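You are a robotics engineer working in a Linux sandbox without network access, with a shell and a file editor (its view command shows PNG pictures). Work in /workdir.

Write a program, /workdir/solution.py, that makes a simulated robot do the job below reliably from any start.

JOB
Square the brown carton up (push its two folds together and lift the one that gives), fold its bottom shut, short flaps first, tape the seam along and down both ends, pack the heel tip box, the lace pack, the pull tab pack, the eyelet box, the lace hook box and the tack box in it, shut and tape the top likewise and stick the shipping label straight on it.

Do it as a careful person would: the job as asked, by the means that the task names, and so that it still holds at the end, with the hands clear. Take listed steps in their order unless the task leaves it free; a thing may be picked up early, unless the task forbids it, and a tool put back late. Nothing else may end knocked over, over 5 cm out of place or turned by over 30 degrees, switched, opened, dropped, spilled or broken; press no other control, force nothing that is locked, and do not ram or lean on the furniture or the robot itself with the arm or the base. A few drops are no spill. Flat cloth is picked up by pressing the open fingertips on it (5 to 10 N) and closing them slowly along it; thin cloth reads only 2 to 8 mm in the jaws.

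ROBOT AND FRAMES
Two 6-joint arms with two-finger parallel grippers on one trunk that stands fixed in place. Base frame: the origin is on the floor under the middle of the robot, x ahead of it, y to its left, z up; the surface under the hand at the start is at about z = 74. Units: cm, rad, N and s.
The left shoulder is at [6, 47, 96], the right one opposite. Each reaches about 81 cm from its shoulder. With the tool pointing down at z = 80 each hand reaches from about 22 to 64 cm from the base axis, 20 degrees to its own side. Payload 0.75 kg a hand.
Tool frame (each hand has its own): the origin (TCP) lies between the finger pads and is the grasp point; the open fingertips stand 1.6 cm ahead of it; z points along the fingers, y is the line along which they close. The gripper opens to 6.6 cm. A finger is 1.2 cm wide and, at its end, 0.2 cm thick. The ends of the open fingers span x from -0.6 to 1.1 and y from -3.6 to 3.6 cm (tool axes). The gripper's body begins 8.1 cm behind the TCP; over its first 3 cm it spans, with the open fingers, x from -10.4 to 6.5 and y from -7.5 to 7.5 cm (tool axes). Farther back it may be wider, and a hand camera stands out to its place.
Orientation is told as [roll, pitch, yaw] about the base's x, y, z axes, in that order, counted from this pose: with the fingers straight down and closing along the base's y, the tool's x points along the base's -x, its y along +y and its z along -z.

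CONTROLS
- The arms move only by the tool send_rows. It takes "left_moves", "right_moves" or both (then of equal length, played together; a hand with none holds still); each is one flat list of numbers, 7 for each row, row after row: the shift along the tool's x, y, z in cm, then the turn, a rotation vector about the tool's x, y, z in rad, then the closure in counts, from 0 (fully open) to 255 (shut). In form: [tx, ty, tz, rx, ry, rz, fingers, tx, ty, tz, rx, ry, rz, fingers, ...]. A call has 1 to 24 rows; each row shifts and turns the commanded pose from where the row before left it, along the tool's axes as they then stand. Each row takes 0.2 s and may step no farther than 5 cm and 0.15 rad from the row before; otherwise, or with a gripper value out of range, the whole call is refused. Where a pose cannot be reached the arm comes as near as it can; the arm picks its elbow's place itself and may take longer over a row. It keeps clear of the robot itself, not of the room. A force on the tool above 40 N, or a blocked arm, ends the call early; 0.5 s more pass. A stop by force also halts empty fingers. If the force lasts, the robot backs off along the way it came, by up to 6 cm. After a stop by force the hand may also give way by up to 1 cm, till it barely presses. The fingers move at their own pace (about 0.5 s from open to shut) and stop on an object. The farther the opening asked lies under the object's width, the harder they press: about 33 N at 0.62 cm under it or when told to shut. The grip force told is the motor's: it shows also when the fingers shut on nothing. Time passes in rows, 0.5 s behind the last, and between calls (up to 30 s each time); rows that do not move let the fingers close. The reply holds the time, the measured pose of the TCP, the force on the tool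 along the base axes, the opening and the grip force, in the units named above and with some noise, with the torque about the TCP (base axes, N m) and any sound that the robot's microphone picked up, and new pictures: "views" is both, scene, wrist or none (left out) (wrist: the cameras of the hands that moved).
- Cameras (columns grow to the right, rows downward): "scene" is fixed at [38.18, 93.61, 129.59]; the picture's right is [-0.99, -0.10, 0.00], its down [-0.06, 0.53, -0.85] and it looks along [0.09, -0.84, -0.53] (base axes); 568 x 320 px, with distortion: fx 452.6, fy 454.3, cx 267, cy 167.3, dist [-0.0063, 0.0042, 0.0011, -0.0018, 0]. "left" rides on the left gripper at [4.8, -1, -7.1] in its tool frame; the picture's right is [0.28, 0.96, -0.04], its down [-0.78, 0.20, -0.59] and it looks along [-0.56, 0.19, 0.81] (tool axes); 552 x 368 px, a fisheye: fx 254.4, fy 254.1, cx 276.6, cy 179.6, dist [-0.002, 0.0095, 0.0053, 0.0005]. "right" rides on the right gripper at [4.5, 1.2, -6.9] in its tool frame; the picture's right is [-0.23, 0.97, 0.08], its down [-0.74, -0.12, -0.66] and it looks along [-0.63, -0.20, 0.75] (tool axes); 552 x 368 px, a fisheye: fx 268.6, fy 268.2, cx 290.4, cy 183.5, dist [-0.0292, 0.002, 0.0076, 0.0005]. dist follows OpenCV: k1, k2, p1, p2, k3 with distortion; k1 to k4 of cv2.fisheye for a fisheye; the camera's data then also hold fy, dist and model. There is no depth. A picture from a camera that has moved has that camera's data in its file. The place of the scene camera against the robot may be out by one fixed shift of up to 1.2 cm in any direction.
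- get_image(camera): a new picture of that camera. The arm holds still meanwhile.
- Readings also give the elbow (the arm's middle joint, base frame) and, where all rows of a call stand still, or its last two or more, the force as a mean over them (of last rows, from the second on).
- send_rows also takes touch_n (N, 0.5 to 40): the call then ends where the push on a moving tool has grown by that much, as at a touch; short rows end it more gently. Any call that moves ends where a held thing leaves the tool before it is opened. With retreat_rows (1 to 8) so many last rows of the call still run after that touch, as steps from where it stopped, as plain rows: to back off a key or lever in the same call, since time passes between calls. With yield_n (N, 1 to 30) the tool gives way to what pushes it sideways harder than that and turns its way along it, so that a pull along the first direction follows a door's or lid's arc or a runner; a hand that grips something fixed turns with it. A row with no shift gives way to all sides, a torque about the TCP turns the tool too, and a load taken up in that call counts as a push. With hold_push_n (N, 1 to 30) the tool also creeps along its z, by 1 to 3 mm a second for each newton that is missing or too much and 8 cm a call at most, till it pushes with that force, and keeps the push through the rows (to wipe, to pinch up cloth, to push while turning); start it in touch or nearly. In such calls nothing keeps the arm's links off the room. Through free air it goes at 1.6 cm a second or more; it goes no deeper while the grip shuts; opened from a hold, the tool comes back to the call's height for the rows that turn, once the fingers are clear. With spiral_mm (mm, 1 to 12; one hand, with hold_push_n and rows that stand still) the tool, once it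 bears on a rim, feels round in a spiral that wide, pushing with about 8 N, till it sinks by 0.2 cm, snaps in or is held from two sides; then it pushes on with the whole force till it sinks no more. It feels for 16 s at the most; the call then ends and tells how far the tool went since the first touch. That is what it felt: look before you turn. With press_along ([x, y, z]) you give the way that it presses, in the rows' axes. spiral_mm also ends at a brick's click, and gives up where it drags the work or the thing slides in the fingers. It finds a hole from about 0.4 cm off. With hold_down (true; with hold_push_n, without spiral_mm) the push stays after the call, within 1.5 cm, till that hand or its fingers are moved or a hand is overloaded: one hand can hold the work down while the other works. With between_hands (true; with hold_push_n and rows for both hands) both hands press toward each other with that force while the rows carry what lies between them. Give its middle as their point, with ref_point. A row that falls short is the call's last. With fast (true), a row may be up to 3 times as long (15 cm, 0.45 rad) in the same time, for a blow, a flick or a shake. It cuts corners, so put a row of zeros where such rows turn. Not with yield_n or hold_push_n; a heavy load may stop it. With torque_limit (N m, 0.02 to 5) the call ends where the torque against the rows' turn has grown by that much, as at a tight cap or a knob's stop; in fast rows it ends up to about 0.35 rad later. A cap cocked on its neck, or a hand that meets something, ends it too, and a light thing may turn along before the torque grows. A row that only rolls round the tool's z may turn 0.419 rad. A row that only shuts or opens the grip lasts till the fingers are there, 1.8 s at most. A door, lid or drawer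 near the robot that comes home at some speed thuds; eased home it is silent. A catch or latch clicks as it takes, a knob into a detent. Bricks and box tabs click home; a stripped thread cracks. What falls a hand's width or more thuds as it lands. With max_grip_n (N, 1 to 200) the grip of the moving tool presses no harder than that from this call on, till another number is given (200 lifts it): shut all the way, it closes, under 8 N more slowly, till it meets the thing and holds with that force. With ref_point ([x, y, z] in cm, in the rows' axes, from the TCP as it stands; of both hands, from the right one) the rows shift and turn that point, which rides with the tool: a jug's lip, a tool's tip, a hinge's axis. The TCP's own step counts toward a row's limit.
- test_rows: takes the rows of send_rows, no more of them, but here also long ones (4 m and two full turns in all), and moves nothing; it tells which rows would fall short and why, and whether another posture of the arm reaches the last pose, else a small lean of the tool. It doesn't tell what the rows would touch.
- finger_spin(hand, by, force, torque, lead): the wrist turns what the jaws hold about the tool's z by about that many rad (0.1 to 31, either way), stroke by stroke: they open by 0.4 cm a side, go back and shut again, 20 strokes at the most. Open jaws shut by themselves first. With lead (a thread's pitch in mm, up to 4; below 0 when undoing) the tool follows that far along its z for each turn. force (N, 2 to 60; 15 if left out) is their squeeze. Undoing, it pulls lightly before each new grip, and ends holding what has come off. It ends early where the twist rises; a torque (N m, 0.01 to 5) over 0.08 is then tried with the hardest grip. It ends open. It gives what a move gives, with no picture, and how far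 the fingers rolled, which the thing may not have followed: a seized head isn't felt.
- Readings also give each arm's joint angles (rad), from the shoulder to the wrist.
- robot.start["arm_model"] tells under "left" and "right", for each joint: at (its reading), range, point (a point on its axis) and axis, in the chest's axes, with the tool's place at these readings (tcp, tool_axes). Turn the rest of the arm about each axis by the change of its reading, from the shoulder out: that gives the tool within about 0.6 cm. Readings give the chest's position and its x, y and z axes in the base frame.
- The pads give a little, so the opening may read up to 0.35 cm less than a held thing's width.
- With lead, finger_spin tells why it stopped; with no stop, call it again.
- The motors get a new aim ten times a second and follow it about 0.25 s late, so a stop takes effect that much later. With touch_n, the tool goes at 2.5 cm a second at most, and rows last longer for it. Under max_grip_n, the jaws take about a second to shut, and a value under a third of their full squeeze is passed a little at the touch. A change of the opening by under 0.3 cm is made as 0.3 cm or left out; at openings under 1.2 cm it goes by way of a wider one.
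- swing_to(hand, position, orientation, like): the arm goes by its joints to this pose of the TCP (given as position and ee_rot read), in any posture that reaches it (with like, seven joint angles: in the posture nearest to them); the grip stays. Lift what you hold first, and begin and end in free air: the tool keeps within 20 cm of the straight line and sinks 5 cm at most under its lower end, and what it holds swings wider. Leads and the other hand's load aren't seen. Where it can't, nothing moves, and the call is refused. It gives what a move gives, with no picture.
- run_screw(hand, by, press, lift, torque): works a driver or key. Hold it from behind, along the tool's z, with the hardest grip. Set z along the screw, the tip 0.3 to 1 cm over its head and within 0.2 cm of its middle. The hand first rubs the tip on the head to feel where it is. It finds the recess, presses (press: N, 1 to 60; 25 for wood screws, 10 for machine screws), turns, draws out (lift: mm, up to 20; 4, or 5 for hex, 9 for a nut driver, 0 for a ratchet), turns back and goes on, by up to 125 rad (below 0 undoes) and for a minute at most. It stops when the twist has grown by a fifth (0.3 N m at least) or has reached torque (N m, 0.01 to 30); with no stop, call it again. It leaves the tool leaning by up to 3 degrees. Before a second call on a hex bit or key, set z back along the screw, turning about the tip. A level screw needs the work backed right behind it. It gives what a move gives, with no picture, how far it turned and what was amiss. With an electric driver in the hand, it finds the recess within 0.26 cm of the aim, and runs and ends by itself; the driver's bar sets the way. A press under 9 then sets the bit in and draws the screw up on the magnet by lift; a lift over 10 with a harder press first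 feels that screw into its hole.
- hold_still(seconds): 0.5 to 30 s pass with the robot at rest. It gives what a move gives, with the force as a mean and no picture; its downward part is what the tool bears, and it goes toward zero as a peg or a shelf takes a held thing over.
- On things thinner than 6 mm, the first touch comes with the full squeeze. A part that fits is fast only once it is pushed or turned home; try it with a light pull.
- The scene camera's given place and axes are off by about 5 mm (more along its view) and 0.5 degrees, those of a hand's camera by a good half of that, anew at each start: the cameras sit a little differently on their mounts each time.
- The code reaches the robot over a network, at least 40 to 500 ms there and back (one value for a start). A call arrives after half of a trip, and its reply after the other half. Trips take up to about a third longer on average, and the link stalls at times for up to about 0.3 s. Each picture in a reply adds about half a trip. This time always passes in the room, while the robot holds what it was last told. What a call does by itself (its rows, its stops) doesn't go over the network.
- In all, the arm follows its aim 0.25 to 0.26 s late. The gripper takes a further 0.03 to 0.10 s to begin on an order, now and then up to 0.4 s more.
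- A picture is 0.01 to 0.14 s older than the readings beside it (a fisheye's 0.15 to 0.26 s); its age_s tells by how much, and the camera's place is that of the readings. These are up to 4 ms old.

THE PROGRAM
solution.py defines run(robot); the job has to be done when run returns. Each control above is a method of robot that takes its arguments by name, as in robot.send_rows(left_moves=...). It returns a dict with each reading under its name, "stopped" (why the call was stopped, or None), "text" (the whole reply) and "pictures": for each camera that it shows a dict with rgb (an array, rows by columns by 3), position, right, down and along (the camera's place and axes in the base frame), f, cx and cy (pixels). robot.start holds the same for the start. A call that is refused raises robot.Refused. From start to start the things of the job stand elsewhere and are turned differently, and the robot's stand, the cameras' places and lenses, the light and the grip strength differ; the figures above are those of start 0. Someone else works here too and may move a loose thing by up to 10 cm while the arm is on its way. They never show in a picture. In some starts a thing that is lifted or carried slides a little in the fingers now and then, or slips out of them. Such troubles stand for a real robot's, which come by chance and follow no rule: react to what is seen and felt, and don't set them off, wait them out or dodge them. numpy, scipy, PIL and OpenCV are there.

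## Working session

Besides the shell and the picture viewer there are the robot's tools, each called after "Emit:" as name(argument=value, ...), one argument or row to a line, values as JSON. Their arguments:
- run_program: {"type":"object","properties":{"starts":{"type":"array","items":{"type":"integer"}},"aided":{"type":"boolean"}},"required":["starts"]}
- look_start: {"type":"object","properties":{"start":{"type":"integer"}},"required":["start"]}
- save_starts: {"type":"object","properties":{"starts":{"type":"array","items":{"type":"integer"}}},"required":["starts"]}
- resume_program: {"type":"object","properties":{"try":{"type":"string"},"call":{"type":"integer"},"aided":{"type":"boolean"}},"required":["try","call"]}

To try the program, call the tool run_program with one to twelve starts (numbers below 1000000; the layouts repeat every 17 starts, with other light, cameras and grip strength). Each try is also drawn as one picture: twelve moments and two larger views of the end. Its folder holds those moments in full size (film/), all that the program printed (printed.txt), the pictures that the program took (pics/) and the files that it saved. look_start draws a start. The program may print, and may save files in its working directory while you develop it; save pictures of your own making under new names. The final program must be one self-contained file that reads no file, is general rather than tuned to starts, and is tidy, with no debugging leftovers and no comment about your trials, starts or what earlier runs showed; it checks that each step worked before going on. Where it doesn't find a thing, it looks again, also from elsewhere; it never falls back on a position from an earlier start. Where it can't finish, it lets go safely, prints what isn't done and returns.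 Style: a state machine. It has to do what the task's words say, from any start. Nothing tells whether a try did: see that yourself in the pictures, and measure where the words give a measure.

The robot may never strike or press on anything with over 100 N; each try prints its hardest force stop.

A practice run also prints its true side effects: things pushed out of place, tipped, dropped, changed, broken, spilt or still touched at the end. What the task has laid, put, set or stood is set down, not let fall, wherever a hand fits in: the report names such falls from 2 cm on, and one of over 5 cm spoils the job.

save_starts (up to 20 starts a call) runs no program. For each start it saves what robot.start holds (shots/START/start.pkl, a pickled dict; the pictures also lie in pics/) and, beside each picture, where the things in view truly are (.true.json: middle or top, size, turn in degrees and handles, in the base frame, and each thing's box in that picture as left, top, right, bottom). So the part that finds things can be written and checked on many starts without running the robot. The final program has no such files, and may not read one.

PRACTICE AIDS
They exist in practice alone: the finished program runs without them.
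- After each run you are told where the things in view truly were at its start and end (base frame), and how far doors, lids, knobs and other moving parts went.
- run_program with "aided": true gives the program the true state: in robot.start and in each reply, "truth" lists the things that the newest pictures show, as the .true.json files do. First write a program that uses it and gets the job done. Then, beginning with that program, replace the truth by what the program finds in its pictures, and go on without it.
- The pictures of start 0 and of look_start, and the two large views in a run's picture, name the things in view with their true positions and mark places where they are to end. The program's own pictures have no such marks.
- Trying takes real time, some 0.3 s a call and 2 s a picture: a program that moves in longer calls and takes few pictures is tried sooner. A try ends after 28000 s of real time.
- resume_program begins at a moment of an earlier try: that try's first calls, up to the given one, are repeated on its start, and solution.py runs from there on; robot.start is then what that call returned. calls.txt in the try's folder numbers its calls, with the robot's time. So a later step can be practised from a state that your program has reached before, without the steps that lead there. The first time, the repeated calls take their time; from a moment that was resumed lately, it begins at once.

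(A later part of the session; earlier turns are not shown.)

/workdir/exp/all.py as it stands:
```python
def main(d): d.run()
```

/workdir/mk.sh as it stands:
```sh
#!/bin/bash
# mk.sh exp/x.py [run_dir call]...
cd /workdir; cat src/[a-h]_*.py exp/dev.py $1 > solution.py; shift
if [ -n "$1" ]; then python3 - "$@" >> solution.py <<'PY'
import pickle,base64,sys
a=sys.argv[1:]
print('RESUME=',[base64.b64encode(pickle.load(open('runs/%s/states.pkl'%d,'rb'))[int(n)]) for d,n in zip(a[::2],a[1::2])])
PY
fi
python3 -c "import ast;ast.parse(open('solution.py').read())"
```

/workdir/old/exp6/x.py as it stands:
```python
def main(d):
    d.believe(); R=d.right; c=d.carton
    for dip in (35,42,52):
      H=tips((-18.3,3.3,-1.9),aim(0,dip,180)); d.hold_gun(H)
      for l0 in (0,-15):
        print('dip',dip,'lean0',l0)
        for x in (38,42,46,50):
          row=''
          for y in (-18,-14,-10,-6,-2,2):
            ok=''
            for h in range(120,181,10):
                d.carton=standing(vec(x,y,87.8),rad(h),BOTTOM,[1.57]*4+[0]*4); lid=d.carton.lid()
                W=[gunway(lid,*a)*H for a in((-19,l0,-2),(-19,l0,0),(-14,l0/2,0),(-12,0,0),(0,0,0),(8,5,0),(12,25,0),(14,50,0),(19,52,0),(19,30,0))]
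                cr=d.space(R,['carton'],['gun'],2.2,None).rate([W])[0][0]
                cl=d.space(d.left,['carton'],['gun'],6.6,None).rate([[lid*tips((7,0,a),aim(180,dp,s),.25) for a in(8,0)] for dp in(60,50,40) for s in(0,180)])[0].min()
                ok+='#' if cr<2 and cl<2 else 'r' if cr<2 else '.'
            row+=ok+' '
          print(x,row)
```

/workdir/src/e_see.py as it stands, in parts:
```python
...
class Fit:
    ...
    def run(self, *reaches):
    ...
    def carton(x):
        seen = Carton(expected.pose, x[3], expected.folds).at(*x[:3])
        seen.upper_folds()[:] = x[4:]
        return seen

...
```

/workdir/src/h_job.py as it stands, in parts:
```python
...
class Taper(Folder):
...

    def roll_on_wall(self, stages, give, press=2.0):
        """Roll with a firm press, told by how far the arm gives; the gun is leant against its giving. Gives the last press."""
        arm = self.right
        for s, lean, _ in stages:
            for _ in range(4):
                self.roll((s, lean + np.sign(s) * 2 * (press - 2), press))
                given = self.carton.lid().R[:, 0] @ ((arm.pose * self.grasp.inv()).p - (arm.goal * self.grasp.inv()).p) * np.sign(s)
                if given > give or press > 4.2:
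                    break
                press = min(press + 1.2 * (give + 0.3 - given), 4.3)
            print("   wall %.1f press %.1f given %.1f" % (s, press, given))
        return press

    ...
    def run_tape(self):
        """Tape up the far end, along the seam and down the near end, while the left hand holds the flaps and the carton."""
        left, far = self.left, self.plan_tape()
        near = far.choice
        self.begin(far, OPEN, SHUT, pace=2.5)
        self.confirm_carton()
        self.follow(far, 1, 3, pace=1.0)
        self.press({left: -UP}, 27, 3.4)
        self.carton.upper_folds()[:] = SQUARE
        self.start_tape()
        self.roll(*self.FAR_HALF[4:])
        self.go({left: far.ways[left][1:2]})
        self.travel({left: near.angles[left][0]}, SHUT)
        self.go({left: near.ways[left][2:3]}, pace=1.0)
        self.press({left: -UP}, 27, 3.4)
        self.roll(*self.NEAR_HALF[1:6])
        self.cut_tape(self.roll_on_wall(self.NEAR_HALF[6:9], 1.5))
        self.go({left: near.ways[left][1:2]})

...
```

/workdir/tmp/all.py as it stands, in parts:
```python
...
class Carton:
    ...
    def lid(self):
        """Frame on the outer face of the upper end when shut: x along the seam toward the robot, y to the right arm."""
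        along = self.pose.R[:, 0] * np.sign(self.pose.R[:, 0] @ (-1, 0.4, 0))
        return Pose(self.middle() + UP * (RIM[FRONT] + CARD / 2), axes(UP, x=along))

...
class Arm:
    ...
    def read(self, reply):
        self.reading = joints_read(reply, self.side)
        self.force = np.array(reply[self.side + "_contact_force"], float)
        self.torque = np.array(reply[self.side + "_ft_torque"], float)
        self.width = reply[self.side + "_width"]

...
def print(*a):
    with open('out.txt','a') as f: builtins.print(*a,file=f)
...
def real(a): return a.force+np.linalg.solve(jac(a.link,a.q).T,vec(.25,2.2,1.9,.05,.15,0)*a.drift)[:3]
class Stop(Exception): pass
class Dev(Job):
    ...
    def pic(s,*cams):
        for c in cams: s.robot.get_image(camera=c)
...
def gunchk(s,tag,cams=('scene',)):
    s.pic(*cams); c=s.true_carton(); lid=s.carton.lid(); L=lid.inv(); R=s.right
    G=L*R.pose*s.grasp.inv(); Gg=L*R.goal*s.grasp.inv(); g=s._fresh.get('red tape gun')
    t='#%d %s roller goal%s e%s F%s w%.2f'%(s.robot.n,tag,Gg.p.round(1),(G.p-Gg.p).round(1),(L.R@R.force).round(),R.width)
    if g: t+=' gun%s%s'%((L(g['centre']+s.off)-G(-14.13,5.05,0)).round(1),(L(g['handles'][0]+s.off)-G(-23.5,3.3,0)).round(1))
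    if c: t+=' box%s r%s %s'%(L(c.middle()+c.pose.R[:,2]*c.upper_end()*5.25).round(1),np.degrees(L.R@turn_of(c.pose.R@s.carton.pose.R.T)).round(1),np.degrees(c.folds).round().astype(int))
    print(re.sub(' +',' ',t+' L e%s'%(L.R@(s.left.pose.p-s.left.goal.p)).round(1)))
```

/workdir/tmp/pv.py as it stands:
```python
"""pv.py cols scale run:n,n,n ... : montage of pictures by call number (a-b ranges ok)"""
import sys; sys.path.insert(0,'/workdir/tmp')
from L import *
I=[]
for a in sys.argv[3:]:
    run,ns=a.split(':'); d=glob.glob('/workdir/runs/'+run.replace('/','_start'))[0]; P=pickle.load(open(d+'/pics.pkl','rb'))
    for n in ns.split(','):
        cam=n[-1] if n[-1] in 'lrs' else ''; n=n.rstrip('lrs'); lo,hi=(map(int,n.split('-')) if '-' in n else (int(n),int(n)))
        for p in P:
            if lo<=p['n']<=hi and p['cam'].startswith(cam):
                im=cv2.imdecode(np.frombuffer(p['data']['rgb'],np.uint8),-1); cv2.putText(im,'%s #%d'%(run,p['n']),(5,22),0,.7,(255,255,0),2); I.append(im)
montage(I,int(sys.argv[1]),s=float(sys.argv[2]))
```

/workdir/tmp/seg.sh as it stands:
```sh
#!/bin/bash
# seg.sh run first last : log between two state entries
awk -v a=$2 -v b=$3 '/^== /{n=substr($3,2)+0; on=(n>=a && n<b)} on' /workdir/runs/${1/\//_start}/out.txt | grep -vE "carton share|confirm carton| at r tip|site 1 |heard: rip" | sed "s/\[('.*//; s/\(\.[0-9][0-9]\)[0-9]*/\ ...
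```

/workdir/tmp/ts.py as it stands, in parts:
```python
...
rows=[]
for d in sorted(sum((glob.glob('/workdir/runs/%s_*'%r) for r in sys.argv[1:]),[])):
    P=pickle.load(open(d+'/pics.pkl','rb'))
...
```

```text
truly, at the start (base frame, cm): brown carton middle [42.8, -1.3, 73.6], turned -71.0 degrees; heel tip box middle [50.0, 27.8, 75.8], turned 80.0 degrees; brown carton inside top [38.6, -2.8, 82.2], turned -71.0 degrees; lace pack middle [43.2, 35.3, 75.3], turned -54.0 degrees; pull tab pack middle [42.0, 23.4, 75.1], turned 147.0 degrees; eyelet box middle [46.8, 41.9, 75.5], turned 34.0 degrees; lace hook box middle [35.5, 29.6, 75.5], turned -12.0 degrees; tack box middle [56.1, 33.9, 75.4], turned 58.0 degrees; shipping label middle [76.2, -35.3, 80.9], turned -49.0 degrees; spares board middle [44.9, 32.3, 73.7], turned 138.0 degrees; brown carton left bottom flap middle [33.2, -0.9, 74.3], turned to 0.0 degrees (shut 90.0, open 0.0); brown carton front bottom flap middle [33.9, -4.4, 73.6], turned to 0.0 degrees (shut 90.0, open 0.0); brown carton left wall middle [41.7, 2.0, 74.3], turned to 2.0 degrees (shut 90.0, open 0.0); brown carton back bottom flap middle [39.5, -20.4, 74.6], turned to 0.0 degrees (shut 90.0, open 0.0); brown carton left top flap middle [50.2, 4.9, 74.3], turned to 0.0 degrees (shut 90.0, open 0.0); brown carton right bottom flap middle [41.0, -23.6, 73.9], turned to -0.0 degrees (shut 90.0, open 0.0)
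truly, at the end (base frame, cm): brown carton middle [43.7, -1.2, 78.6], turned -29.0 degrees; shipping label middle [37.8, -12.5, 83.9], turned -118.0 degrees; spares board middle [44.9, 32.3, 73.7], turned 138.0 degrees; red tape gun middle [53.3, -37.4, 76.3], turned -7.0 degrees; brown carton back top flap middle [37.8, -12.9, 83.7], turned to 90.2 degrees (shut 90.0, open 0.0); brown carton back wall middle [35.7, -16.7, 78.6], turned to 91.3 degrees (shut 90.0, open 0.0); brown carton right top flap middle [46.6, -12.8, 83.3], turned to 90.0 degrees (shut 90.0, open 0.0); brown carton right wall middle [50.4, -14.8, 78.6], turned to 88.7 degrees (shut 90.0, open 0.0); brown carton back bottom flap middle [37.8, -12.9, 73.6], turned to 90.0 degrees (shut 90.0, open 0.0); brown carton left top flap middle [32.8, -5.1, 83.3], turned to 90.0 degrees (shut 90.0, open 0.0); brown carton front top flap middle [41.6, -5.0, 83.7], turned to 90.2 degrees (shut 90.0, open 0.0)
truly, parts that move: brown carton left bottom flap turns from 90 (shut) to 0 (open) degrees: 0 at the start, -1.6 to 142.7 on the way, 89.7 at the end; brown carton front bottom flap turns from 90 (shut) to 0 (open) degrees: 0 at the start, -1.4 to 90.3 on the way, 90 at the end; brown carton left wall turns from 90 (shut) to 0 (open) degrees: 2 at the start, 2 to 96.7 on the way, 88.7 at the end; brown carton back bottom flap turns from 90 (shut) to 0 (open) degrees: 0 at the start, 0 to 90.3 on the way, 90 at the end; brown carton left top flap turns from 90 (shut) to 0 (open) degrees: 0 at the start, 0 to 124.5 on the way, 90 at the end; brown carton right bottom flap turns from 90 (shut) to 0 (open) degrees: -0 at the start, -0.5 to 140.2 on the way, 89.7 at the end; brown carton right wall turns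 from 90 (shut) to 0 (open) degrees: 2 at the start, 2 to 132.8 on the way, 88.7 at the end; brown carton back wall turns from 90 (shut) to 0 (open) degrees: 178 at the start, 47.2 to 178 on the way, 91.3 at the end

start 314: the program ran to its end; ended at 1494 s after 591 calls; force stops 0; side effects: none; picture: runs/098_start314/film.png
truly, at the start (base frame, cm): brown carton middle [43.1, -5.7, 74.8], turned -76.0 degrees; heel tip box middle [51.2, 27.6, 77.0], turned -154.0 degrees; brown carton inside top [38.8, -6.7, 83.4], turned -76.0 degrees; lace pack middle [60.8, 33.3, 76.5], turned 24.0 degrees; pull tab pack middle [48.0, 36.4, 76.3], turned 0.0 degrees; eyelet box middle [52.6, 19.5, 76.8], turned 25.0 degrees; lace hook box middle [62.3, 26.0, 76.8], turned 16.0 degrees; tack box middle [58.5, 41.5, 76.7], turned 172.0 degrees; shipping label middle [77.7, -36.2, 82.1], turned -86.0 degrees; spares board middle [55.3, 31.1, 74.9], turned 19.0 degrees; brown carton left bottom flap middle [33.6, -4.4, 75.4], turned to 0.0 degrees (shut 90.0, open 0.0); brown carton front bottom flap middle [34.0, -7.9, 74.8], turned to 0.0 degrees (shut 90.0, open 0.0); brown carton left wall middle [42.3, -2.2, 75.4], turned to 2.0 degrees (shut 90.0, open 0.0); brown carton back bottom flap middle [38.0, -24.4, 75.7], turned to 0.0 degrees (shut 90.0, open 0.0); brown carton right bottom flap middle [39.2, -27.7, 75.1], turned to -0.0 degrees (shut 90.0, open 0.0); brown carton back wall middle [47.1, -22.2, 75.7], turned to 178.0 degrees (shut 90.0, open 0.0)
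truly, at the end (base frame, cm): brown carton middle [48.4, 0.9, 79.8], turned -33.0 degrees; shipping label middle [41.8, -9.8, 85.1], turned -123.0 degrees; red tape gun middle [54.6, -42.0, 77.5], turned -11.0 degrees; spares board middle [55.3, 31.1, 74.9], turned 19.0 degrees; brown carton back wall middle [39.3, -13.8, 79.8], turned to 91.1 degrees (shut 90.0, open 0.0); brown carton back top flap middle [41.6, -10.2, 84.9], turned to 90.1 degrees (shut 90.0, open 0.0); brown carton right top flap middle [50.4, -10.8, 84.5], turned to 90.0 degrees (shut 90.0, open 0.0); brown carton right wall middle [54.1, -13.1, 79.8], turned to 88.9 degrees (shut 90.0, open 0.0); brown carton back bottom flap middle [41.6, -10.2, 74.8], turned to 90.0 degrees (shut 90.0, open 0.0); brown carton left top flap middle [37.3, -2.1, 84.5], turned to 90.0 degrees (shut 90.0, open 0.0)
truly, parts that move: brown carton left bottom flap turns from 90 (shut) to 0 (open) degrees: 0 at the start, -0.7 to 142.3 on the way, 89.7 at the end; brown carton front bottom flap turns from 90 (shut) to 0 (open) degrees: 0 at the start, -1.3 to 90.3 on the way, 90 at the end; brown carton left wall turns from 90 (shut) to 0 (open) degrees: 2 at the start, 2 to 95.8 on the way, 88.9 at the end; brown carton back bottom flap turns from 90 (shut) to 0 (open) degrees: 0 at the start, 0 to 90.3 on the way, 90 at the end; brown carton right bottom flap turns from 90 (shut) to 0 (open) degrees: -0 at the start, -0.6 to 142.4 on the way, 89.7 at the end; brown carton back wall turns from 90 (shut) to 0 (open) degrees: 178 at the start, 47.2 to 178 on the way, 91.1 at the end; brown carton right wall turns from 90 (shut) to 0 (open) degrees: 2 at the start, 2 to 132.8 on the way, 88.9 at the end; brown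 carton right top flap turns from 90 (shut) to 0 (open) degrees: -0 at the start, -0 to 122.3 on the way, 90 at the end

start 315: the program ran to its end; ended at 1486 s after 631 calls; force stops 2, the hardest at 46 N; side effects: none; picture: runs/098_start315/film.png
truly, at the start (base frame, cm): brown carton middle [48.7, 4.2, 75.1], turned -114.0 degrees; heel tip box middle [55.4, 37.1, 77.3], turned 87.0 degrees; brown carton inside top [44.6, 6.0, 83.8], turned -114.0 degrees; lace pack middle [63.2, 42.3, 76.7], turned 118.0 degrees; pull tab pack middle [62.8, 28.6, 76.6], turned 56.0 degrees; eyelet box middle [54.2, 25.3, 77.0], turned 92.0 degrees; lace hook box middle [48.9, 31.9, 77.0], turned 143.0 degrees; tack box middle [69.3, 35.2, 76.9], turned -46.0 degrees; shipping label middle [63.6, -45.3, 82.4], turned -127.0 degrees; brown carton back bottom flap middle [33.1, -7.4, 76.1], turned to 0.0 degrees (shut 90.0, open 0.0); brown carton right bottom flap middle [32.0, -10.8, 75.4], turned to -0.0 degrees (shut 90.0, open 0.0); brown carton back wall middle [41.6, -11.3, 76.1], turned to 178.0 degrees (shut 90.0, open 0.0); brown carton front bottom flap middle [40.1, 8.1, 75.1], turned to 0.0 degrees (shut 90.0, open 0.0); brown carton left bottom flap middle [41.9, 11.1, 75.8], turned to 0.0 degrees (shut 90.0, open 0.0); brown carton left wall middle [50.1, 7.4, 75.8], turned to 2.0 degrees (shut 90.0, open 0.0); brown carton back top flap middle [50.2, -15.2, 76.1], turned to 0.0 degrees (shut 90.0, open 0.0)
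truly, at the end (base frame, cm): brown carton middle [44.8, -2.3, 80.1], turned -29.0 degrees; shipping label middle [38.9, -13.1, 85.4], turned -119.0 degrees; red tape gun middle [40.2, -36.0, 77.8], turned 23.0 degrees; brown carton back top flap middle [38.8, -13.8, 85.2], turned to 90.0 degrees (shut 90.0, open 0.0); brown carton back wall middle [36.7, -17.6, 80.1], turned to 91.3 degrees (shut 90.0, open 0.0); brown carton right top flap middle [47.6, -13.8, 84.8], turned to 90.0 degrees (shut 90.0, open 0.0); spares board middle [58.6, 34.1, 75.2], turned -55.0 degrees; brown carton right wall middle [51.4, -15.9, 80.1], turned to 88.7 degrees (shut 90.0, open 0.0); label feeder middle [65.6, -46.9, 78.7], turned -127.0 degrees; brown carton back bottom flap middle [38.8, -13.8, 75.1], turned to 90.0 degrees (shut 90.0, open 0.0); brown carton left top flap middle [33.9, -6.0, 84.8], turned to 90.0 degrees (shut 90.0, open 0.0); brown carton front top flap middle [42.7, -6.0, 85.2], turned to 90.2 degrees (shut 90.0, open 0.0)
truly, parts that move: brown carton back bottom flap turns from 90 (shut) to 0 (open) degrees: 0 at the start, 0 to 90.3 on the way, 90 at the end; brown carton right bottom flap turns from 90 (shut) to 0 (open) degrees: -0 at the start, -0.6 to 142.3 on the way, 89.7 at the end; brown carton back wall turns from 90 (shut) to 0 (open) degrees: 178 at the start, 47.8 to 178 on the way, 91.3 at the end; brown carton front bottom flap turns from 90 (shut) to 0 (open) degrees: 0 at the start, -0.5 to 90.3 on the way, 90 at the end; brown carton left bottom flap turns from 90 (shut) to 0 (open) degrees: 0 at the start, -0.6 to 142.1 on the way, 89.7 at the end; brown carton left wall turns from 90 (shut) to 0 (open) degrees: 2 at the start,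 2 to 132.2 on the way, 88.7 at the end; brown carton back top flap turns from 90 (shut) to 0 (open) degrees: 0 at the start, -3.1 to 90.3 on the way, 90 at the end; brown carton right top flap turns from 90 (shut) to 0 (open) degrees: -0 at the start, -0 to 109.5 on the way, 90 at the end

start 316: the program ran to its end; ended at 1398 s after 553 calls; force stops 0; side effects: none; picture: runs/098_start316/film.png
truly, at the start (base frame, cm): brown carton middle [43.0, -0.9, 74.6], turned -78.0 degrees; heel tip box middle [44.1, 29.1, 76.8], turned -49.0 degrees; brown carton inside top [38.7, -1.8, 83.2], turned -78.0 degrees; lace pack middle [33.4, 27.9, 76.2], turned -41.0 degrees; pull tab pack middle [42.2, 20.2, 76.0], turned -22.0 degrees; eyelet box middle [33.3, 20.7, 76.5], turned -24.0 degrees; lace hook box middle [32.5, 36.3, 76.5], turned -107.0 degrees; tack box middle [43.2, 37.4, 76.4], turned 39.0 degrees; shipping label middle [76.2, -33.3, 81.9], turned -100.0 degrees; brown carton left bottom flap middle [33.5, 0.7, 75.2], turned to 0.0 degrees (shut 90.0, open 0.0); brown carton front bottom flap middle [33.8, -2.9, 74.6], turned to 0.0 degrees (shut 90.0, open 0.0); spares board middle [38.4, 28.5, 74.7], turned -174.0 degrees; brown carton back bottom flap middle [37.4, -19.5, 75.5], turned to 0.0 degrees (shut 90.0, open 0.0); brown carton left wall middle [42.3, 2.5, 75.2], turned to 2.0 degrees (shut 90.0, open 0.0); brown carton right bottom flap middle [38.5, -22.8, 74.9], turned to -0.0 degrees (shut 90.0, open 0.0); brown carton back wall middle [46.6, -17.5, 75.5], turned to 178.0 degrees (shut 90.0, open 0.0)
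truly, at the end (base frame, cm): brown carton middle [47.8, -1.5, 79.6], turned -33.0 degrees; shipping label middle [41.0, -12.3, 84.9], turned -124.0 degrees; spares board middle [38.4, 28.5, 74.7], turned -174.0 degrees; red tape gun middle [53.6, -37.7, 77.3], turned 58.0 degrees; brown carton back top flap middle [41.1, -12.7, 84.7], turned to 90.2 degrees (shut 90.0, open 0.0); brown carton back wall middle [38.7, -16.3, 79.6], turned to 92.0 degrees (shut 90.0, open 0.0); brown carton right top flap middle [49.8, -13.4, 84.3], turned to 90.0 degrees (shut 90.0, open 0.0); brown carton right wall middle [53.4, -15.6, 79.6], turned to 88.0 degrees (shut 90.0, open 0.0); brown carton back bottom flap middle [41.1, -12.7, 74.6], turned to 90.0 degrees (shut 90.0, open 0.0); brown carton left top flap middle [36.8, -4.5, 84.3], turned to 90.0 degrees (shut 90.0, open 0.0); brown carton front top flap middle [45.4, -5.1, 84.7], turned to 90.3 degrees (shut 90.0, open 0.0)
truly, parts that move: brown carton left bottom flap turns from 90 (shut) to 0 (open) degrees: 0 at the start, -1 to 144.3 on the way, 89.7 at the end; brown carton front bottom flap turns from 90 (shut) to 0 (open) degrees: 0 at the start, -0.7 to 90.3 on the way, 90 at the end; brown carton back bottom flap turns from 90 (shut) to 0 (open) degrees: 0 at the start, 0 to 90.3 on the way, 90 at the end; brown carton left wall turns from 90 (shut) to 0 (open) degrees: 2 at the start, 2 to 97.8 on the way, 88 at the end; brown carton right bottom flap turns from 90 (shut) to 0 (open) degrees: -0 at the start, -1.8 to 144 on the way, 89.7 at the end; brown carton back wall turns from 90 (shut) to 0 (open) degrees: 178 at the start, 47.4 to 178 on the way, 92 at the end; brown carton right wall turns from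 90 (shut) to 0 (open) degrees: 2 at the start, 2 to 132.6 on the way, 88 at the end; brown carton back top flap turns from 90 (shut) to 0 (open) degrees: 0 at the start, -2.2 to 90.3 on the way, 90.2 at the end

start 317: the program ran to its end; ended at 1333 s after 543 calls; force stops 0; side effects: none; picture: runs/098_start317/film.png
truly, at the start (base frame, cm): brown carton middle [37.2, 7.3, 73.2], turned -60.0 degrees; heel tip box middle [36.0, 38.8, 75.3], turned -174.0 degrees; brown carton inside top [33.3, 5.0, 81.9], turned -60.0 degrees; lace pack middle [46.0, 40.9, 75.0], turned 178.0 degrees; pull tab pack middle [37.0, 47.9, 74.8], turned -163.0 degrees; eyelet box middle [46.6, 50.6, 75.1], turned -10.0 degrees; lace hook box middle [47.6, 33.8, 75.1], turned 79.0 degrees; tack box middle [37.7, 31.2, 75.0], turned -37.0 degrees; shipping label middle [73.4, -31.1, 80.6], turned -56.0 degrees; brown carton left bottom flap middle [27.6, 5.8, 73.9], turned to 0.0 degrees (shut 90.0, open 0.0); brown carton front bottom flap middle [29.1, 2.5, 73.2], turned to 0.0 degrees (shut 90.0, open 0.0); brown carton left wall middle [35.4, 10.3, 73.9], turned to 2.0 degrees (shut 90.0, open 0.0); brown carton back bottom flap middle [37.7, -12.1, 74.2], turned to 0.0 degrees (shut 90.0, open 0.0); brown carton back wall middle [45.8, -7.4, 74.2], turned to 178.0 degrees (shut 90.0, open 0.0); brown carton right bottom flap middle [39.8, -14.9, 73.5], turned to -0.0 degrees (shut 90.0, open 0.0); brown carton left top flap middle [43.2, 14.9, 73.9], turned to 0.0 degrees (shut 90.0, open 0.0)
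truly, at the end (base frame, cm): brown carton middle [43.8, -0.1, 78.3], turned -28.0 degrees; shipping label middle [38.2, -11.6, 83.6], turned -117.0 degrees; spares board middle [42.1, 40.8, 73.3], turned 8.0 degrees; red tape gun middle [50.5, -33.3, 76.0], turned 40.0 degrees; brown carton back top flap middle [38.1, -11.9, 83.4], turned to 90.2 degrees (shut 90.0, open 0.0); brown carton back wall middle [36.1, -15.7, 78.3], turned to 91.6 degrees (shut 90.0, open 0.0); brown carton right top flap middle [46.8, -11.6, 83.0], turned to 90.0 degrees (shut 90.0, open 0.0); brown carton right wall middle [50.7, -13.6, 78.3], turned to 88.4 degrees (shut 90.0, open 0.0); brown carton back bottom flap middle [38.1, -11.9, 73.2], turned to 90.0 degrees (shut 90.0, open 0.0); brown carton left top flap middle [33.0, -4.1, 83.0], turned to 90.0 degrees (shut 90.0, open 0.0); brown carton front top flap middle [41.8, -3.9, 83.4], turned to 90.2 degrees (shut 90.0, open 0.0)
truly, parts that move: brown carton left bottom flap turns from 90 (shut) to 0 (open) degrees: 0 at the start, -0.1 to 142.9 on the way, 89.7 at the end; brown carton front bottom flap turns from 90 (shut) to 0 (open) degrees: 0 at the start, -2.8 to 90.3 on the way, 90 at the end; brown carton left wall turns from 90 (shut) to 0 (open) degrees: 2 at the start, 2 to 131.6 on the way, 88.4 at the end; brown carton back bottom flap turns from 90 (shut) to 0 (open) degrees: 0 at the start, 0 to 90.3 on the way, 90 at the end; brown carton back wall turns from 90 (shut) to 0 (open) degrees: 178 at the start, 48.4 to 178 on the way, 91.6 at the end; brown carton right bottom flap turns from 90 (shut) to 0 (open) degrees: -0 at the start, -0.8 to 144.3 on the way, 89.7 at the end; brown carton left top flap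 turns from 90 (shut) to 0 (open) degrees: 0 at the start, 0 to 117.7 on the way, 90 at the end; brown carton front top flap turns from 90 (shut) to 0 (open) degrees: 0 at the start, -2 to 90.3 on the way, 90.2 at the end
```

```bash
cd /workdir; grep -E "^!!|FAIL|astray|TXT.*(stopped|thud)|Not done|refused" runs/098_*/out.txt | sed 's/runs.098_start//;s/.out.txt//' | cut -c1-230; grep -c "== finish" runs/098_*/out.txt | tr '\n' ' ' | sed 's/runs.098_start//g;s/.out.txt//g'; echo; grep -h "   tape \[" runs/098_*/out.txt | sed 's/\([0-9]\.[0-9][0-9]\)[0-9]*/\1/g' | tr '\n' ' '
```

```text
307:   TXT 87 stopped in row 4 (left hand): the force on the tool passed its limit at 44 N
307:   astray right [-0.22  0.17  0.01 -0.48 -0.61  0.32]
311:!! #471 tape the tape does not run along the seam and down both ends [('tape', 2268), ('check', 1177)]
313:   TXT 441 stopped in row 17 (right hand): the held thing left the tool
313:!! #442 tape stopped in row 17 (right hand): the held thing left the tool; the commanded pose [('tape', 2259), ('take_gun', 1834), ('follow', 1228), ('go', 1245)]
313:   astray left [-0.    0.02  0.01  0.01 -0.01 -0.01]
314:!! #285 pack the lace pack is no longer where it was [('pack', 2288), ('pack_item', 2064), ('confirm', 1362), ('check', 1177)]
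315:   TXT 82 stopped in row 9 (left hand): the force on the tool passed its limit at 40 N
315:   TXT 319 stopped in row 3 (left hand): the held thing left the tool
315:!! #320 pack stopped in row 3 (left hand): the held thing left the tool; the commanded pose i [('pack', 2288), ('pack_item', 2074), ('follow', 1228), ('go', 1245)]
315:!! #512 tape the tape does not run along the seam and down both ends [('tape', 2268), ('check', 1177)]
315:   TXT 525 stopped in row 6 (right hand): the force on the tool passed its limit at 46 N
316:   astray right [ 0.32 -0.01  0.26 -1.86 -1.51  2.06]
317:!! #277 pack the pull tab pack is no longer where it was [('pack', 2288), ('pack_item', 2064), ('confirm', 1362), ('check', 1177)]
306:1 307:1 308:1 309:1 310:1 311:1 312:1 313:1 314:1 315:1 316:1 317:1 
   tape [1.0, 1.0, 1.0]    tape [1.0, 1.0, 1.0]    tape [0.91, 1.0, 1.0]    tape [1.0, 1.0, 1.0]    tape [0.87, 1.0, 1.0]    tape [0.95, 1.0, 1.0]    tape [0.95, 1.0, 1.0]    tape [1.0, 1.0, 1.0]    tape [1.0, 1.0, 1.0]    tape [1.0, 1.0, 1.0]    tape [1.0, 1.0, 1.0]    tape [0.08, 1.0, 0.0]    tape [1.0, 1.0, 1.0]    tape [0.95, 1.0, 1.0]    tape [1.0, 1.0, 1.0]    tape [1.0, 1.0, 1.0]    tape [1.0, 1.0, 1.0]    tape [1.0, 1.0, 1.0]    tape [1.0, 1.0, 1.0]    tape [1.0, 1.0, 1.0]    tape [0.16, 1.0, 1.0]    tape [1.0, 1.0, 1.0]    tape [1.0, 1.0, 1.0]    tape [1.0, 1.0, 1.0]    tape [1.0, 1.0, 0.95]    tape [1.0, 1.0, 1.0] 
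```

View /workdir/runs/098_start315/film.png

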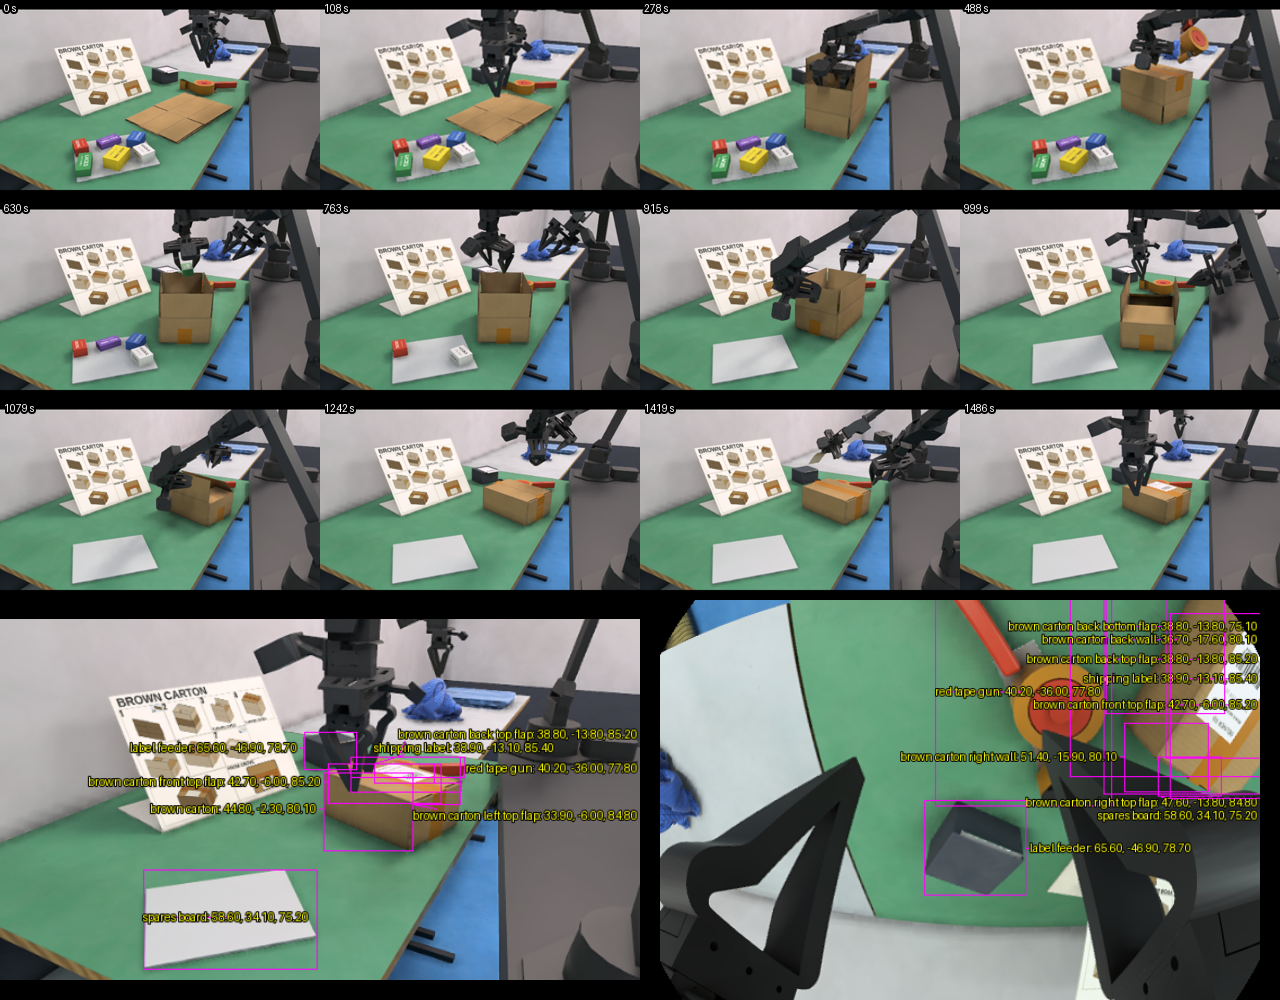

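```bash
cd /workdir && python3 tmp/pv.py 3 0.75 098/311:464-471 098/315:505-512; tmp/seg.sh 098/311 430 472 | cut -c1-150 | grep -v "seen\|share"
```

```text
(no output)
```

View /workdir/tmp/m.png

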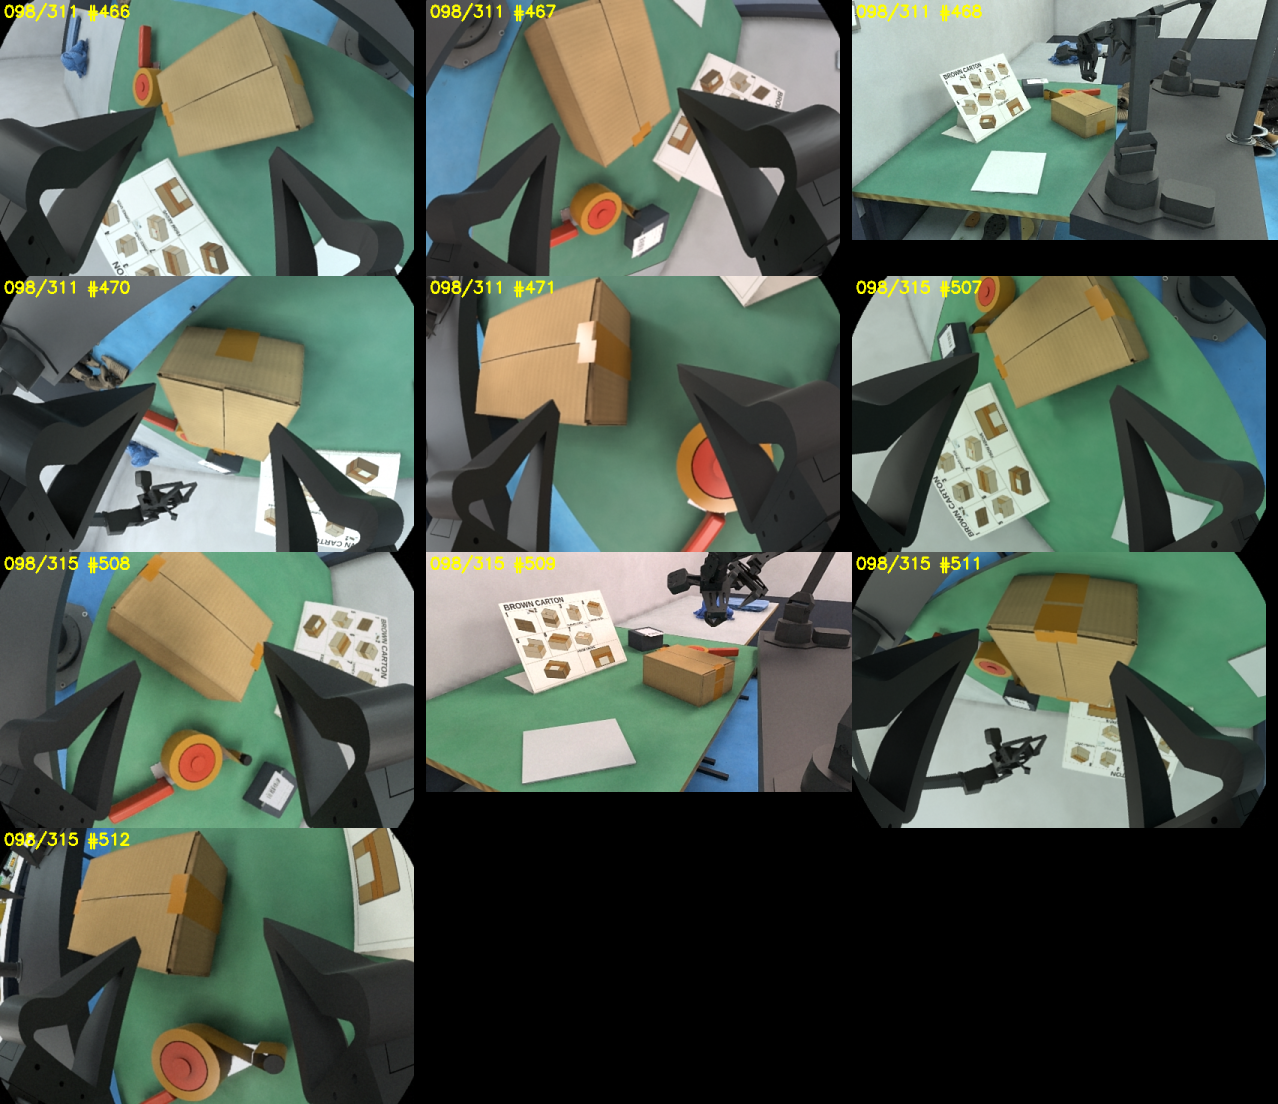

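```bash
cd /workdir && cat tmp/seg.sh; cat calls.py; for s in 311 315 310; do echo "--- $s"; awk '/== tape/{n++} n==2' runs/098_start$s/out.txt | sed '/   tape \[/q' | grep -E "TXT|wall|pressed|grasp|TRUE gun|begin run_tape" | cut -c1-170; done
```

```text
#!/bin/bash
# seg.sh run first last : log between two state entries
awk -v a=$2 -v b=$3 '/^== /{n=substr($3,2)+0; on=(n>=a && n<b)} on' /workdir/runs/${1/\//_start}/out.txt | grep -vE "carton share|confirm carton| at r tip|site 1 |heard: rip" | sed "s/\[('.*//; s/\(\.[0-9][0-9]\)[0-9]*/\1/g; s/np.float64//g" | cut -c1-150
import sys,pickle,numpy as np
np.set_printoptions(suppress=True,precision=1,linewidth=200)
for n,name,st,t,tag,A in pickle.load(open('/workdir/runs/%s/calls.pkl'%sys.argv[1],'rb')):
    if int(sys.argv[2])<=n<=int(sys.argv[3]):
        print(n,name[:5],'STOP' if st else '',[x for x in tag if x not in('go','move','play','follow','<lambda>','run','enter','main')][-1:],*['%s%s e%s F%s w%.1f'%(k[0],p,p-g,np.round(F).astype(int),w) for k,(p,g,F,w) in A.items() if len(sys.argv)<5 or k[0] in sys.argv[4]])
--- 311
   #411 begin see_grasp cost 0.0 choice 11 ['r']
   grasp [ 41.44 -17.35  -1.95  -0.17  -0.02   0.  ] 0.7816901408450704
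       TRUE gun [-0.28  0.03  0.17] [-0.2  -0.21  0.22]
   #417 begin run_tape cost 0.3 choice 0.0967305221367197 ['l', 'r']
   pressed [(23, np.float64(2.6))]
   TXT 429 heard: rip
   wall -20.0 press 4.3 given 1.8
   TXT 433 heard: rip, snap, rip
   wall -17.5 press 4.3 given 1.6
   TXT 434 heard: rip
   wall -15.0 press 4.3 given 1.5
   TXT 435 heard: rip
   pressed [(22, np.float64(2.8))]
   TXT 446 heard: snap
   wall 15.2 press 4.0 given 1.6
   wall 17.3 press 4.3 given 1.7
   wall 19.5 press 4.3 given 1.4
--- 315
   #456 begin see_grasp cost 0.1 choice 10 ['r']
   grasp [ 40.68 -17.19  -2.07  -0.19  -0.02  -0.01] 0.8896103896103896
       TRUE gun [-0.25  0.12  0.07] [-0.19  0.21  0.04]
   #462 begin run_tape cost 0.3 choice 0.11615547919113944 ['l', 'r']
   pressed [(26, np.float64(2.7))]
   TXT 474 heard: rip
   wall -20.0 press 2.7 given 2.0
   TXT 476 heard: rip
   wall -17.5 press 2.7 given 1.9
   TXT 477 heard: rip
   wall -15.0 press 3.4 given 2.0
   TXT 480 heard: snap
   pressed [(22, np.float64(2.9))]
   TXT 494 heard: rip
   wall 15.2 press 2.7 given 1.7
   wall 17.3 press 2.7 given 1.9
   wall 19.5 press 2.7 given 2.2
   TXT 498 heard: rip, snap
--- 310
   #440 begin see_grasp cost 0.0 choice 10 ['r']
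   grasp [ 41.36 -16.82  -1.91  -0.05  -0.01  -0.01] 0.9078947368421053
       TRUE gun [-0.03 -0.1   0.3 ] [-0.01 -0.1   0.34]
   #446 begin run_tape cost 0.5 choice 0.23035419662921813 ['l', 'r']
   pressed [(24, np.float64(2.7))]
   TXT 458 heard: rip
   wall -20.0 press 2.6 given 1.9
   TXT 460 heard: snap, rip
   wall -17.5 press 2.6 given 1.9
   TXT 461 heard: rip
   wall -15.0 press 2.6 given 1.8
   TXT 462 heard: rip
   TXT 463 heard: rip, rip, rip
   pressed [(24, np.float64(2.6))]
   TXT 473 heard: rip, rip, rip
   TXT 476 heard: rip
   wall 15.2 press 2.0 given 1.6
   TXT 477 heard: rip
   wall 17.3 press 2.0 given 1.6
   TXT 478 heard: snap, rip
   wall 19.5 press 2.0 given 1.6
   TXT 479 heard: snap
```

```bash
cd /workdir && cat > tmp/t4.py <<'E'
import pickle,glob,sys,re
from L import *
# per tape pass: error of the right tip after the far roll (mid seam) and sounds
for d in sys.argv[1:]:
  for f in sorted(glob.glob('/workdir/runs/%s_*'%d)):
    C=pickle.load(open(f+'/calls.pkl','rb')); out=open(f+'/out.txt').read()
    for i,c in enumerate(C):
        if 'run_tape' in c[4] and 'roll' in c[4] and 'roll_on_wall' not in c[4] and 'cut_tape' not in c[4] and 'roll_on_wall' in C[i-1][4]:
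            p,g,F,w=c[5]['right']; pl,gl,Fl,_=c[5]['left']; p0,g0,F0,_=C[i-1][5]['right']
            snd=re.findall(r'TXT %d heard: (.*)'%c[0],out)
            gr=re.findall(r'grasp \[(.*?)\]',out[:out.find('TXT %d '%c[0])] if snd else out)[-1].split()[0]
            print(f[-12:],c[0],'e',(p-g).round(1),'F',F.round(),'L e',(pl-gl).round(1),gr,snd)
E
cd tmp; python3 t4.py 098 089
```

```text
Traceback (most recent call last):
  File "/workdir/tmp/t4.py", line 12, in <module>
    print(f[-12:],c[0],'e',(p-g).round(1),'F',F.round(),'L e',(pl-gl).round(1),gr,snd)
                                              ^^^^^^^
AttributeError: 'list' object has no attribute 'round'. Did you mean: 'count'?
```

```bash
cd /workdir/tmp && sed -i "s/F.round()/np.round(F)/" t4.py && python3 t4.py 098 089
```

```text
098_start306 175 e [-0.1  0.   1.6] F [15.  8.  8.] L e [-0.2 -0.8  3. ] 40.56 ['rip']
098_start306 438 e [ 0.  -0.   1.2] F [15. 11.  2.] L e [-0.2 -0.6  2.5] 39.86 ['rip']
098_start307 187 e [ 0.  -0.   1.6] F [19. 19. 11.] L e [-0.1 -0.6  2.7] 41.03 ['rip']
098_start307 423 e [ 0.  -0.   1.3] F [17. 16.  4.] L e [ 0.3 -0.5  2. ] 39.5 ['rip']
098_start308 185 e [ 0.2 -0.3  1. ] F [19. 12.  9.] L e [-0.1 -0.8  2.7] 39.57 ['rip']
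098_start308 459 e [0.3 0.2 1. ] F [16. 10.  2.] L e [ 0.3 -0.8  2.6] 39.29 ['rip']
098_start309 189 e [ 0.1 -0.1  1.3] F [16. 12.  8.] L e [ 0.1 -0.8  2.9] 40.44 ['rip']
098_start309 437 e [0.1 0.1 1.2] F [12.  9.  1.] L e [ 0.2 -0.7  2.3] 40.35 ['rip']
098_start310 183 e [-0.2 -0.4  1.4] F [21. 10. 10.] L e [ 0.3 -0.7  3.3] 38.54 ['rip']
098_start310 462 e [-0.2 -0.1  1.2] F [17. 10.  2.] L e [ 0.4 -0.5  2.6] 41.36 ['rip']
098_start311 170 e [ 0.2 -0.4  1.6] F [20.  8. 11.] L e [-0.1 -0.7  3.1] 41.48 ['rip']
098_start311 435 e [ 0.7 -0.5  0.5] F [19.  9.  1.] L e [-0.2 -0.8  2.7] 41.44 ['rip']
098_start311 511 e [-0.  -0.   1.2] F [17. 12.  2.] L e [-0.1 -0.8  2.5] 40.14 ['rip']
098_start312 186 e [0.1 0.  1.4] F [18. 17. 10.] L e [-0.2 -0.9  2.1] 38.9 ['rip']
098_start312 437 e [0.4 0.  1.2] F [20. 16.  2.] L e [ 0.1 -0.8  2.6] 40.12 []
098_start313 185 e [-0.  -0.3  1.3] F [18. 11.  8.] L e [-0.2 -0.8  3. ] 37.85 ['rip']
098_start313 489 e [0.1 0.  1.1] F [15. 10. -1.] L e [ 0.  -0.8  2.7] 40.35 ['rip']
098_start314 189 e [ 0.  -0.4  2.3] F [15.  8. 12.] L e [ 0.1 -0.9  3.4] 41.53 ['rip']
098_start314 500 e [0.2 0.2 1.4] F [16. 11.  4.] L e [ 0.4 -0.9  2.9] 39.89 ['rip']
098_start315 181 e [ 0.2 -0.1  1.2] F [18. 10.  5.] L e [-0.1 -0.8  3. ] 39.69 ['rip']
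098_start315 479 e [0.5 0.  1. ] F [18. 12.  1.] L e [ 0.1 -0.8  2.7] 39.46 []
098_start315 551 e [0.1 0.1 1. ] F [16. 12.  3.] L e [-0.1 -0.8  3.2] 39.46 ['rip']
098_start316 181 e [ 0.1 -0.1  1.5] F [18. 11.  9.] L e [ 0.  -0.7  3. ] 41.03 ['rip']
098_start316 464 e [ 0.2 -0.   1.4] F [16.  9.  2.] L e [ 0.1 -0.6  3. ] 41.44 ['rip, rip']
098_start317 179 e [-0.2 -0.1  1.6] F [9. 6. 5.] L e [-0.2 -1.   3.1] 40.1 ['rip']
098_start317 452 e [0.3 0.3 1.3] F [12.  8.  2.] L e [ 0.1 -0.8  3.1] 39.27 ['rip']
089_start205 187 e [ 0.1 -0.3  1.7] F [16. 16. 11.] L e [-0.  -0.9  2.4] 41.53 ['rip']
089_start205 499 e [ 0.9 -0.8  0.2] F [22. 14. -1.] L e [-0.  -0.6  2.2] 40.5 ['rip']
089_start206 187 e [ 0.7 -0.8  1.1] F [21. 10. 10.] L e [-0.  -0.9  2.8] 37.86 ['rip']
089_start206 459 e [ 1.2 -0.7  0.6] F [21. 13.  1.] L e [ 0.2 -0.8  2.3] 40.02 ['rip']
089_start207 188 e [-0.3 -0.1  1.4] F [17. 12.  7.] L e [-0.1 -1.   2.9] 39.38 ['rip']
089_start207 466 e [-0.1 -0.1  1.2] F [18. 15.  4.] L e [ 0.1 -0.8  2.2] 39.66 ['rip']
089_start208 185 e [ 0.2 -0.1  1.4] F [20. 12. 11.] L e [ 0.4 -0.7  3.3] 41.19 ['rip']
089_start210 183 e [0.1 0.1 1.3] F [15. 14.  9.] L e [ 0.  -0.8  2.1] 40.39 ['rip']
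089_start210 420 e [0.3 0.3 1.2] F [19. 16.  3.] L e [ 0.2 -0.5  2.1] 41.3 ['rip']
089_start212 189 e [-0.1 -0.3  1.6] F [16. 10. 11.] L e [-0.1 -1.   3.3] 39.66 ['rip']
089_start212 486 e [ 0.8 -0.4  0.7] F [15.  5. -1.] L e [ 0.2 -0.5  2.5] 39.7 ['rip']
089_start212 569 e [0.6 0.1 1.5] F [16.  9.  4.] L e [ 0.4 -0.4  2.5] 40.43 ['rip']
089_start213 179 e [ 0. -0.  1.] F [19. 13. 10.] L e [-0.2 -0.7  3. ] 38.85 ['rip']
089_start213 483 e [0.2 0.2 0.9] F [18. 12.  4.] L e [ 0.3 -0.8  2.6] 40.07 []
089_start214 184 e [-0.  -0.3  1.5] F [16. 10. 10.] L e [ 0.  -0.6  3. ] 42.01 ['rip']
089_start214 491 e [ 0.4 -0.2  1.5] F [16. 10.  0.] L e [ 0.4 -0.7  3. ] 39.86 ['rip']
089_start215 217 e [ 0.4 -0.5  1.5] F [18.  8.  8.] L e [-0.1 -0.9  3. ] 41.18 ['rip']
089_start215 484 e [ 0.3 -0.1  1.3] F [14.  9.  5.] L e [ 0.2 -0.8  2.5] 41.43 ['rip']
089_start217 186 e [ 0.  -0.   1.1] F [17.  7.  5.] L e [ 0.2 -0.8  3.5] 39.97 ['rip']
089_start217 496 e [ 0.1 -0.   1. ] F [18. 11.  2.] L e [ 0.4 -1.1  2.8] 39.7 ['rip']
089_start218 184 e [ 0.1 -0.1  1.4] F [23. 12. 12.] L e [ 0.1 -0.7  3.5] 40.63 ['rip']
089_start218 496 e [0.1 0.2 1.3] F [20. 11.  4.] L e [ 0.4 -0.7  3.2] 36.1 ['rip']
```

```bash
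cd /workdir && grep -h "== tape" runs/098_start311/out.txt runs/098_start315/out.txt runs/089_start212/out.txt; cat exp/one.py; cat > exp/tp2.py <<'E'
def main(d):
    roll=d.roll
    def r2(*st):
        if len(st)>3 and st[-1][0]==0:
            roll(*st[:3]); gunchk(d,'over'); print('      real',(d.carton.lid().R.T@real(d.right)).round())
            roll(st[3]); gunchk(d,'down'); print('      real',(d.carton.lid().R.T@real(d.right)).round())
            for s in (-8.25,-5.5,-2.75,0):
                roll((s,np.interp(s,(-11,0),(13,5)),st[4][2])); gunchk(d,'s%.0f'%s); print('      real',(d.carton.lid().R.T@real(d.right)).round())
            d.pic('left','right'); raise Stop()
        roll(*st); gunchk(d,'%.1f'%st[-1][0])
    d.roll=r2
    d.run()
E
./mk.sh exp/tp2.py 098_start311 $(grep -h "== tape" runs/098_start311/out.txt | sed -n '2s/.*#\([0-9]*\).*/\1/p') 098_start315 $(grep -h "== tape" runs/098_start315/out.txt | sed -n '2s/.*#\([0-9]*\).*/\1/p')
```

```text
== tape #137 t347 real447 cpu55
== tape #402 t1025 real1628 cpu202
== tape #479 t1188 real1879 cpu209
== tape #149 t362 real484 cpu61
== tape #446 t1100 real1747 cpu231
== tape #520 t1257 real1985 cpu237
== tape #155 t375 real467 cpu54
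== tape #449 t1070 real1397 cpu159
== tape #533 t1249 real1720 cpu165
def main(d):
    first=d.state
    d.until=lambda: d.state!=first and d.state!='tape'
    d.run()
```

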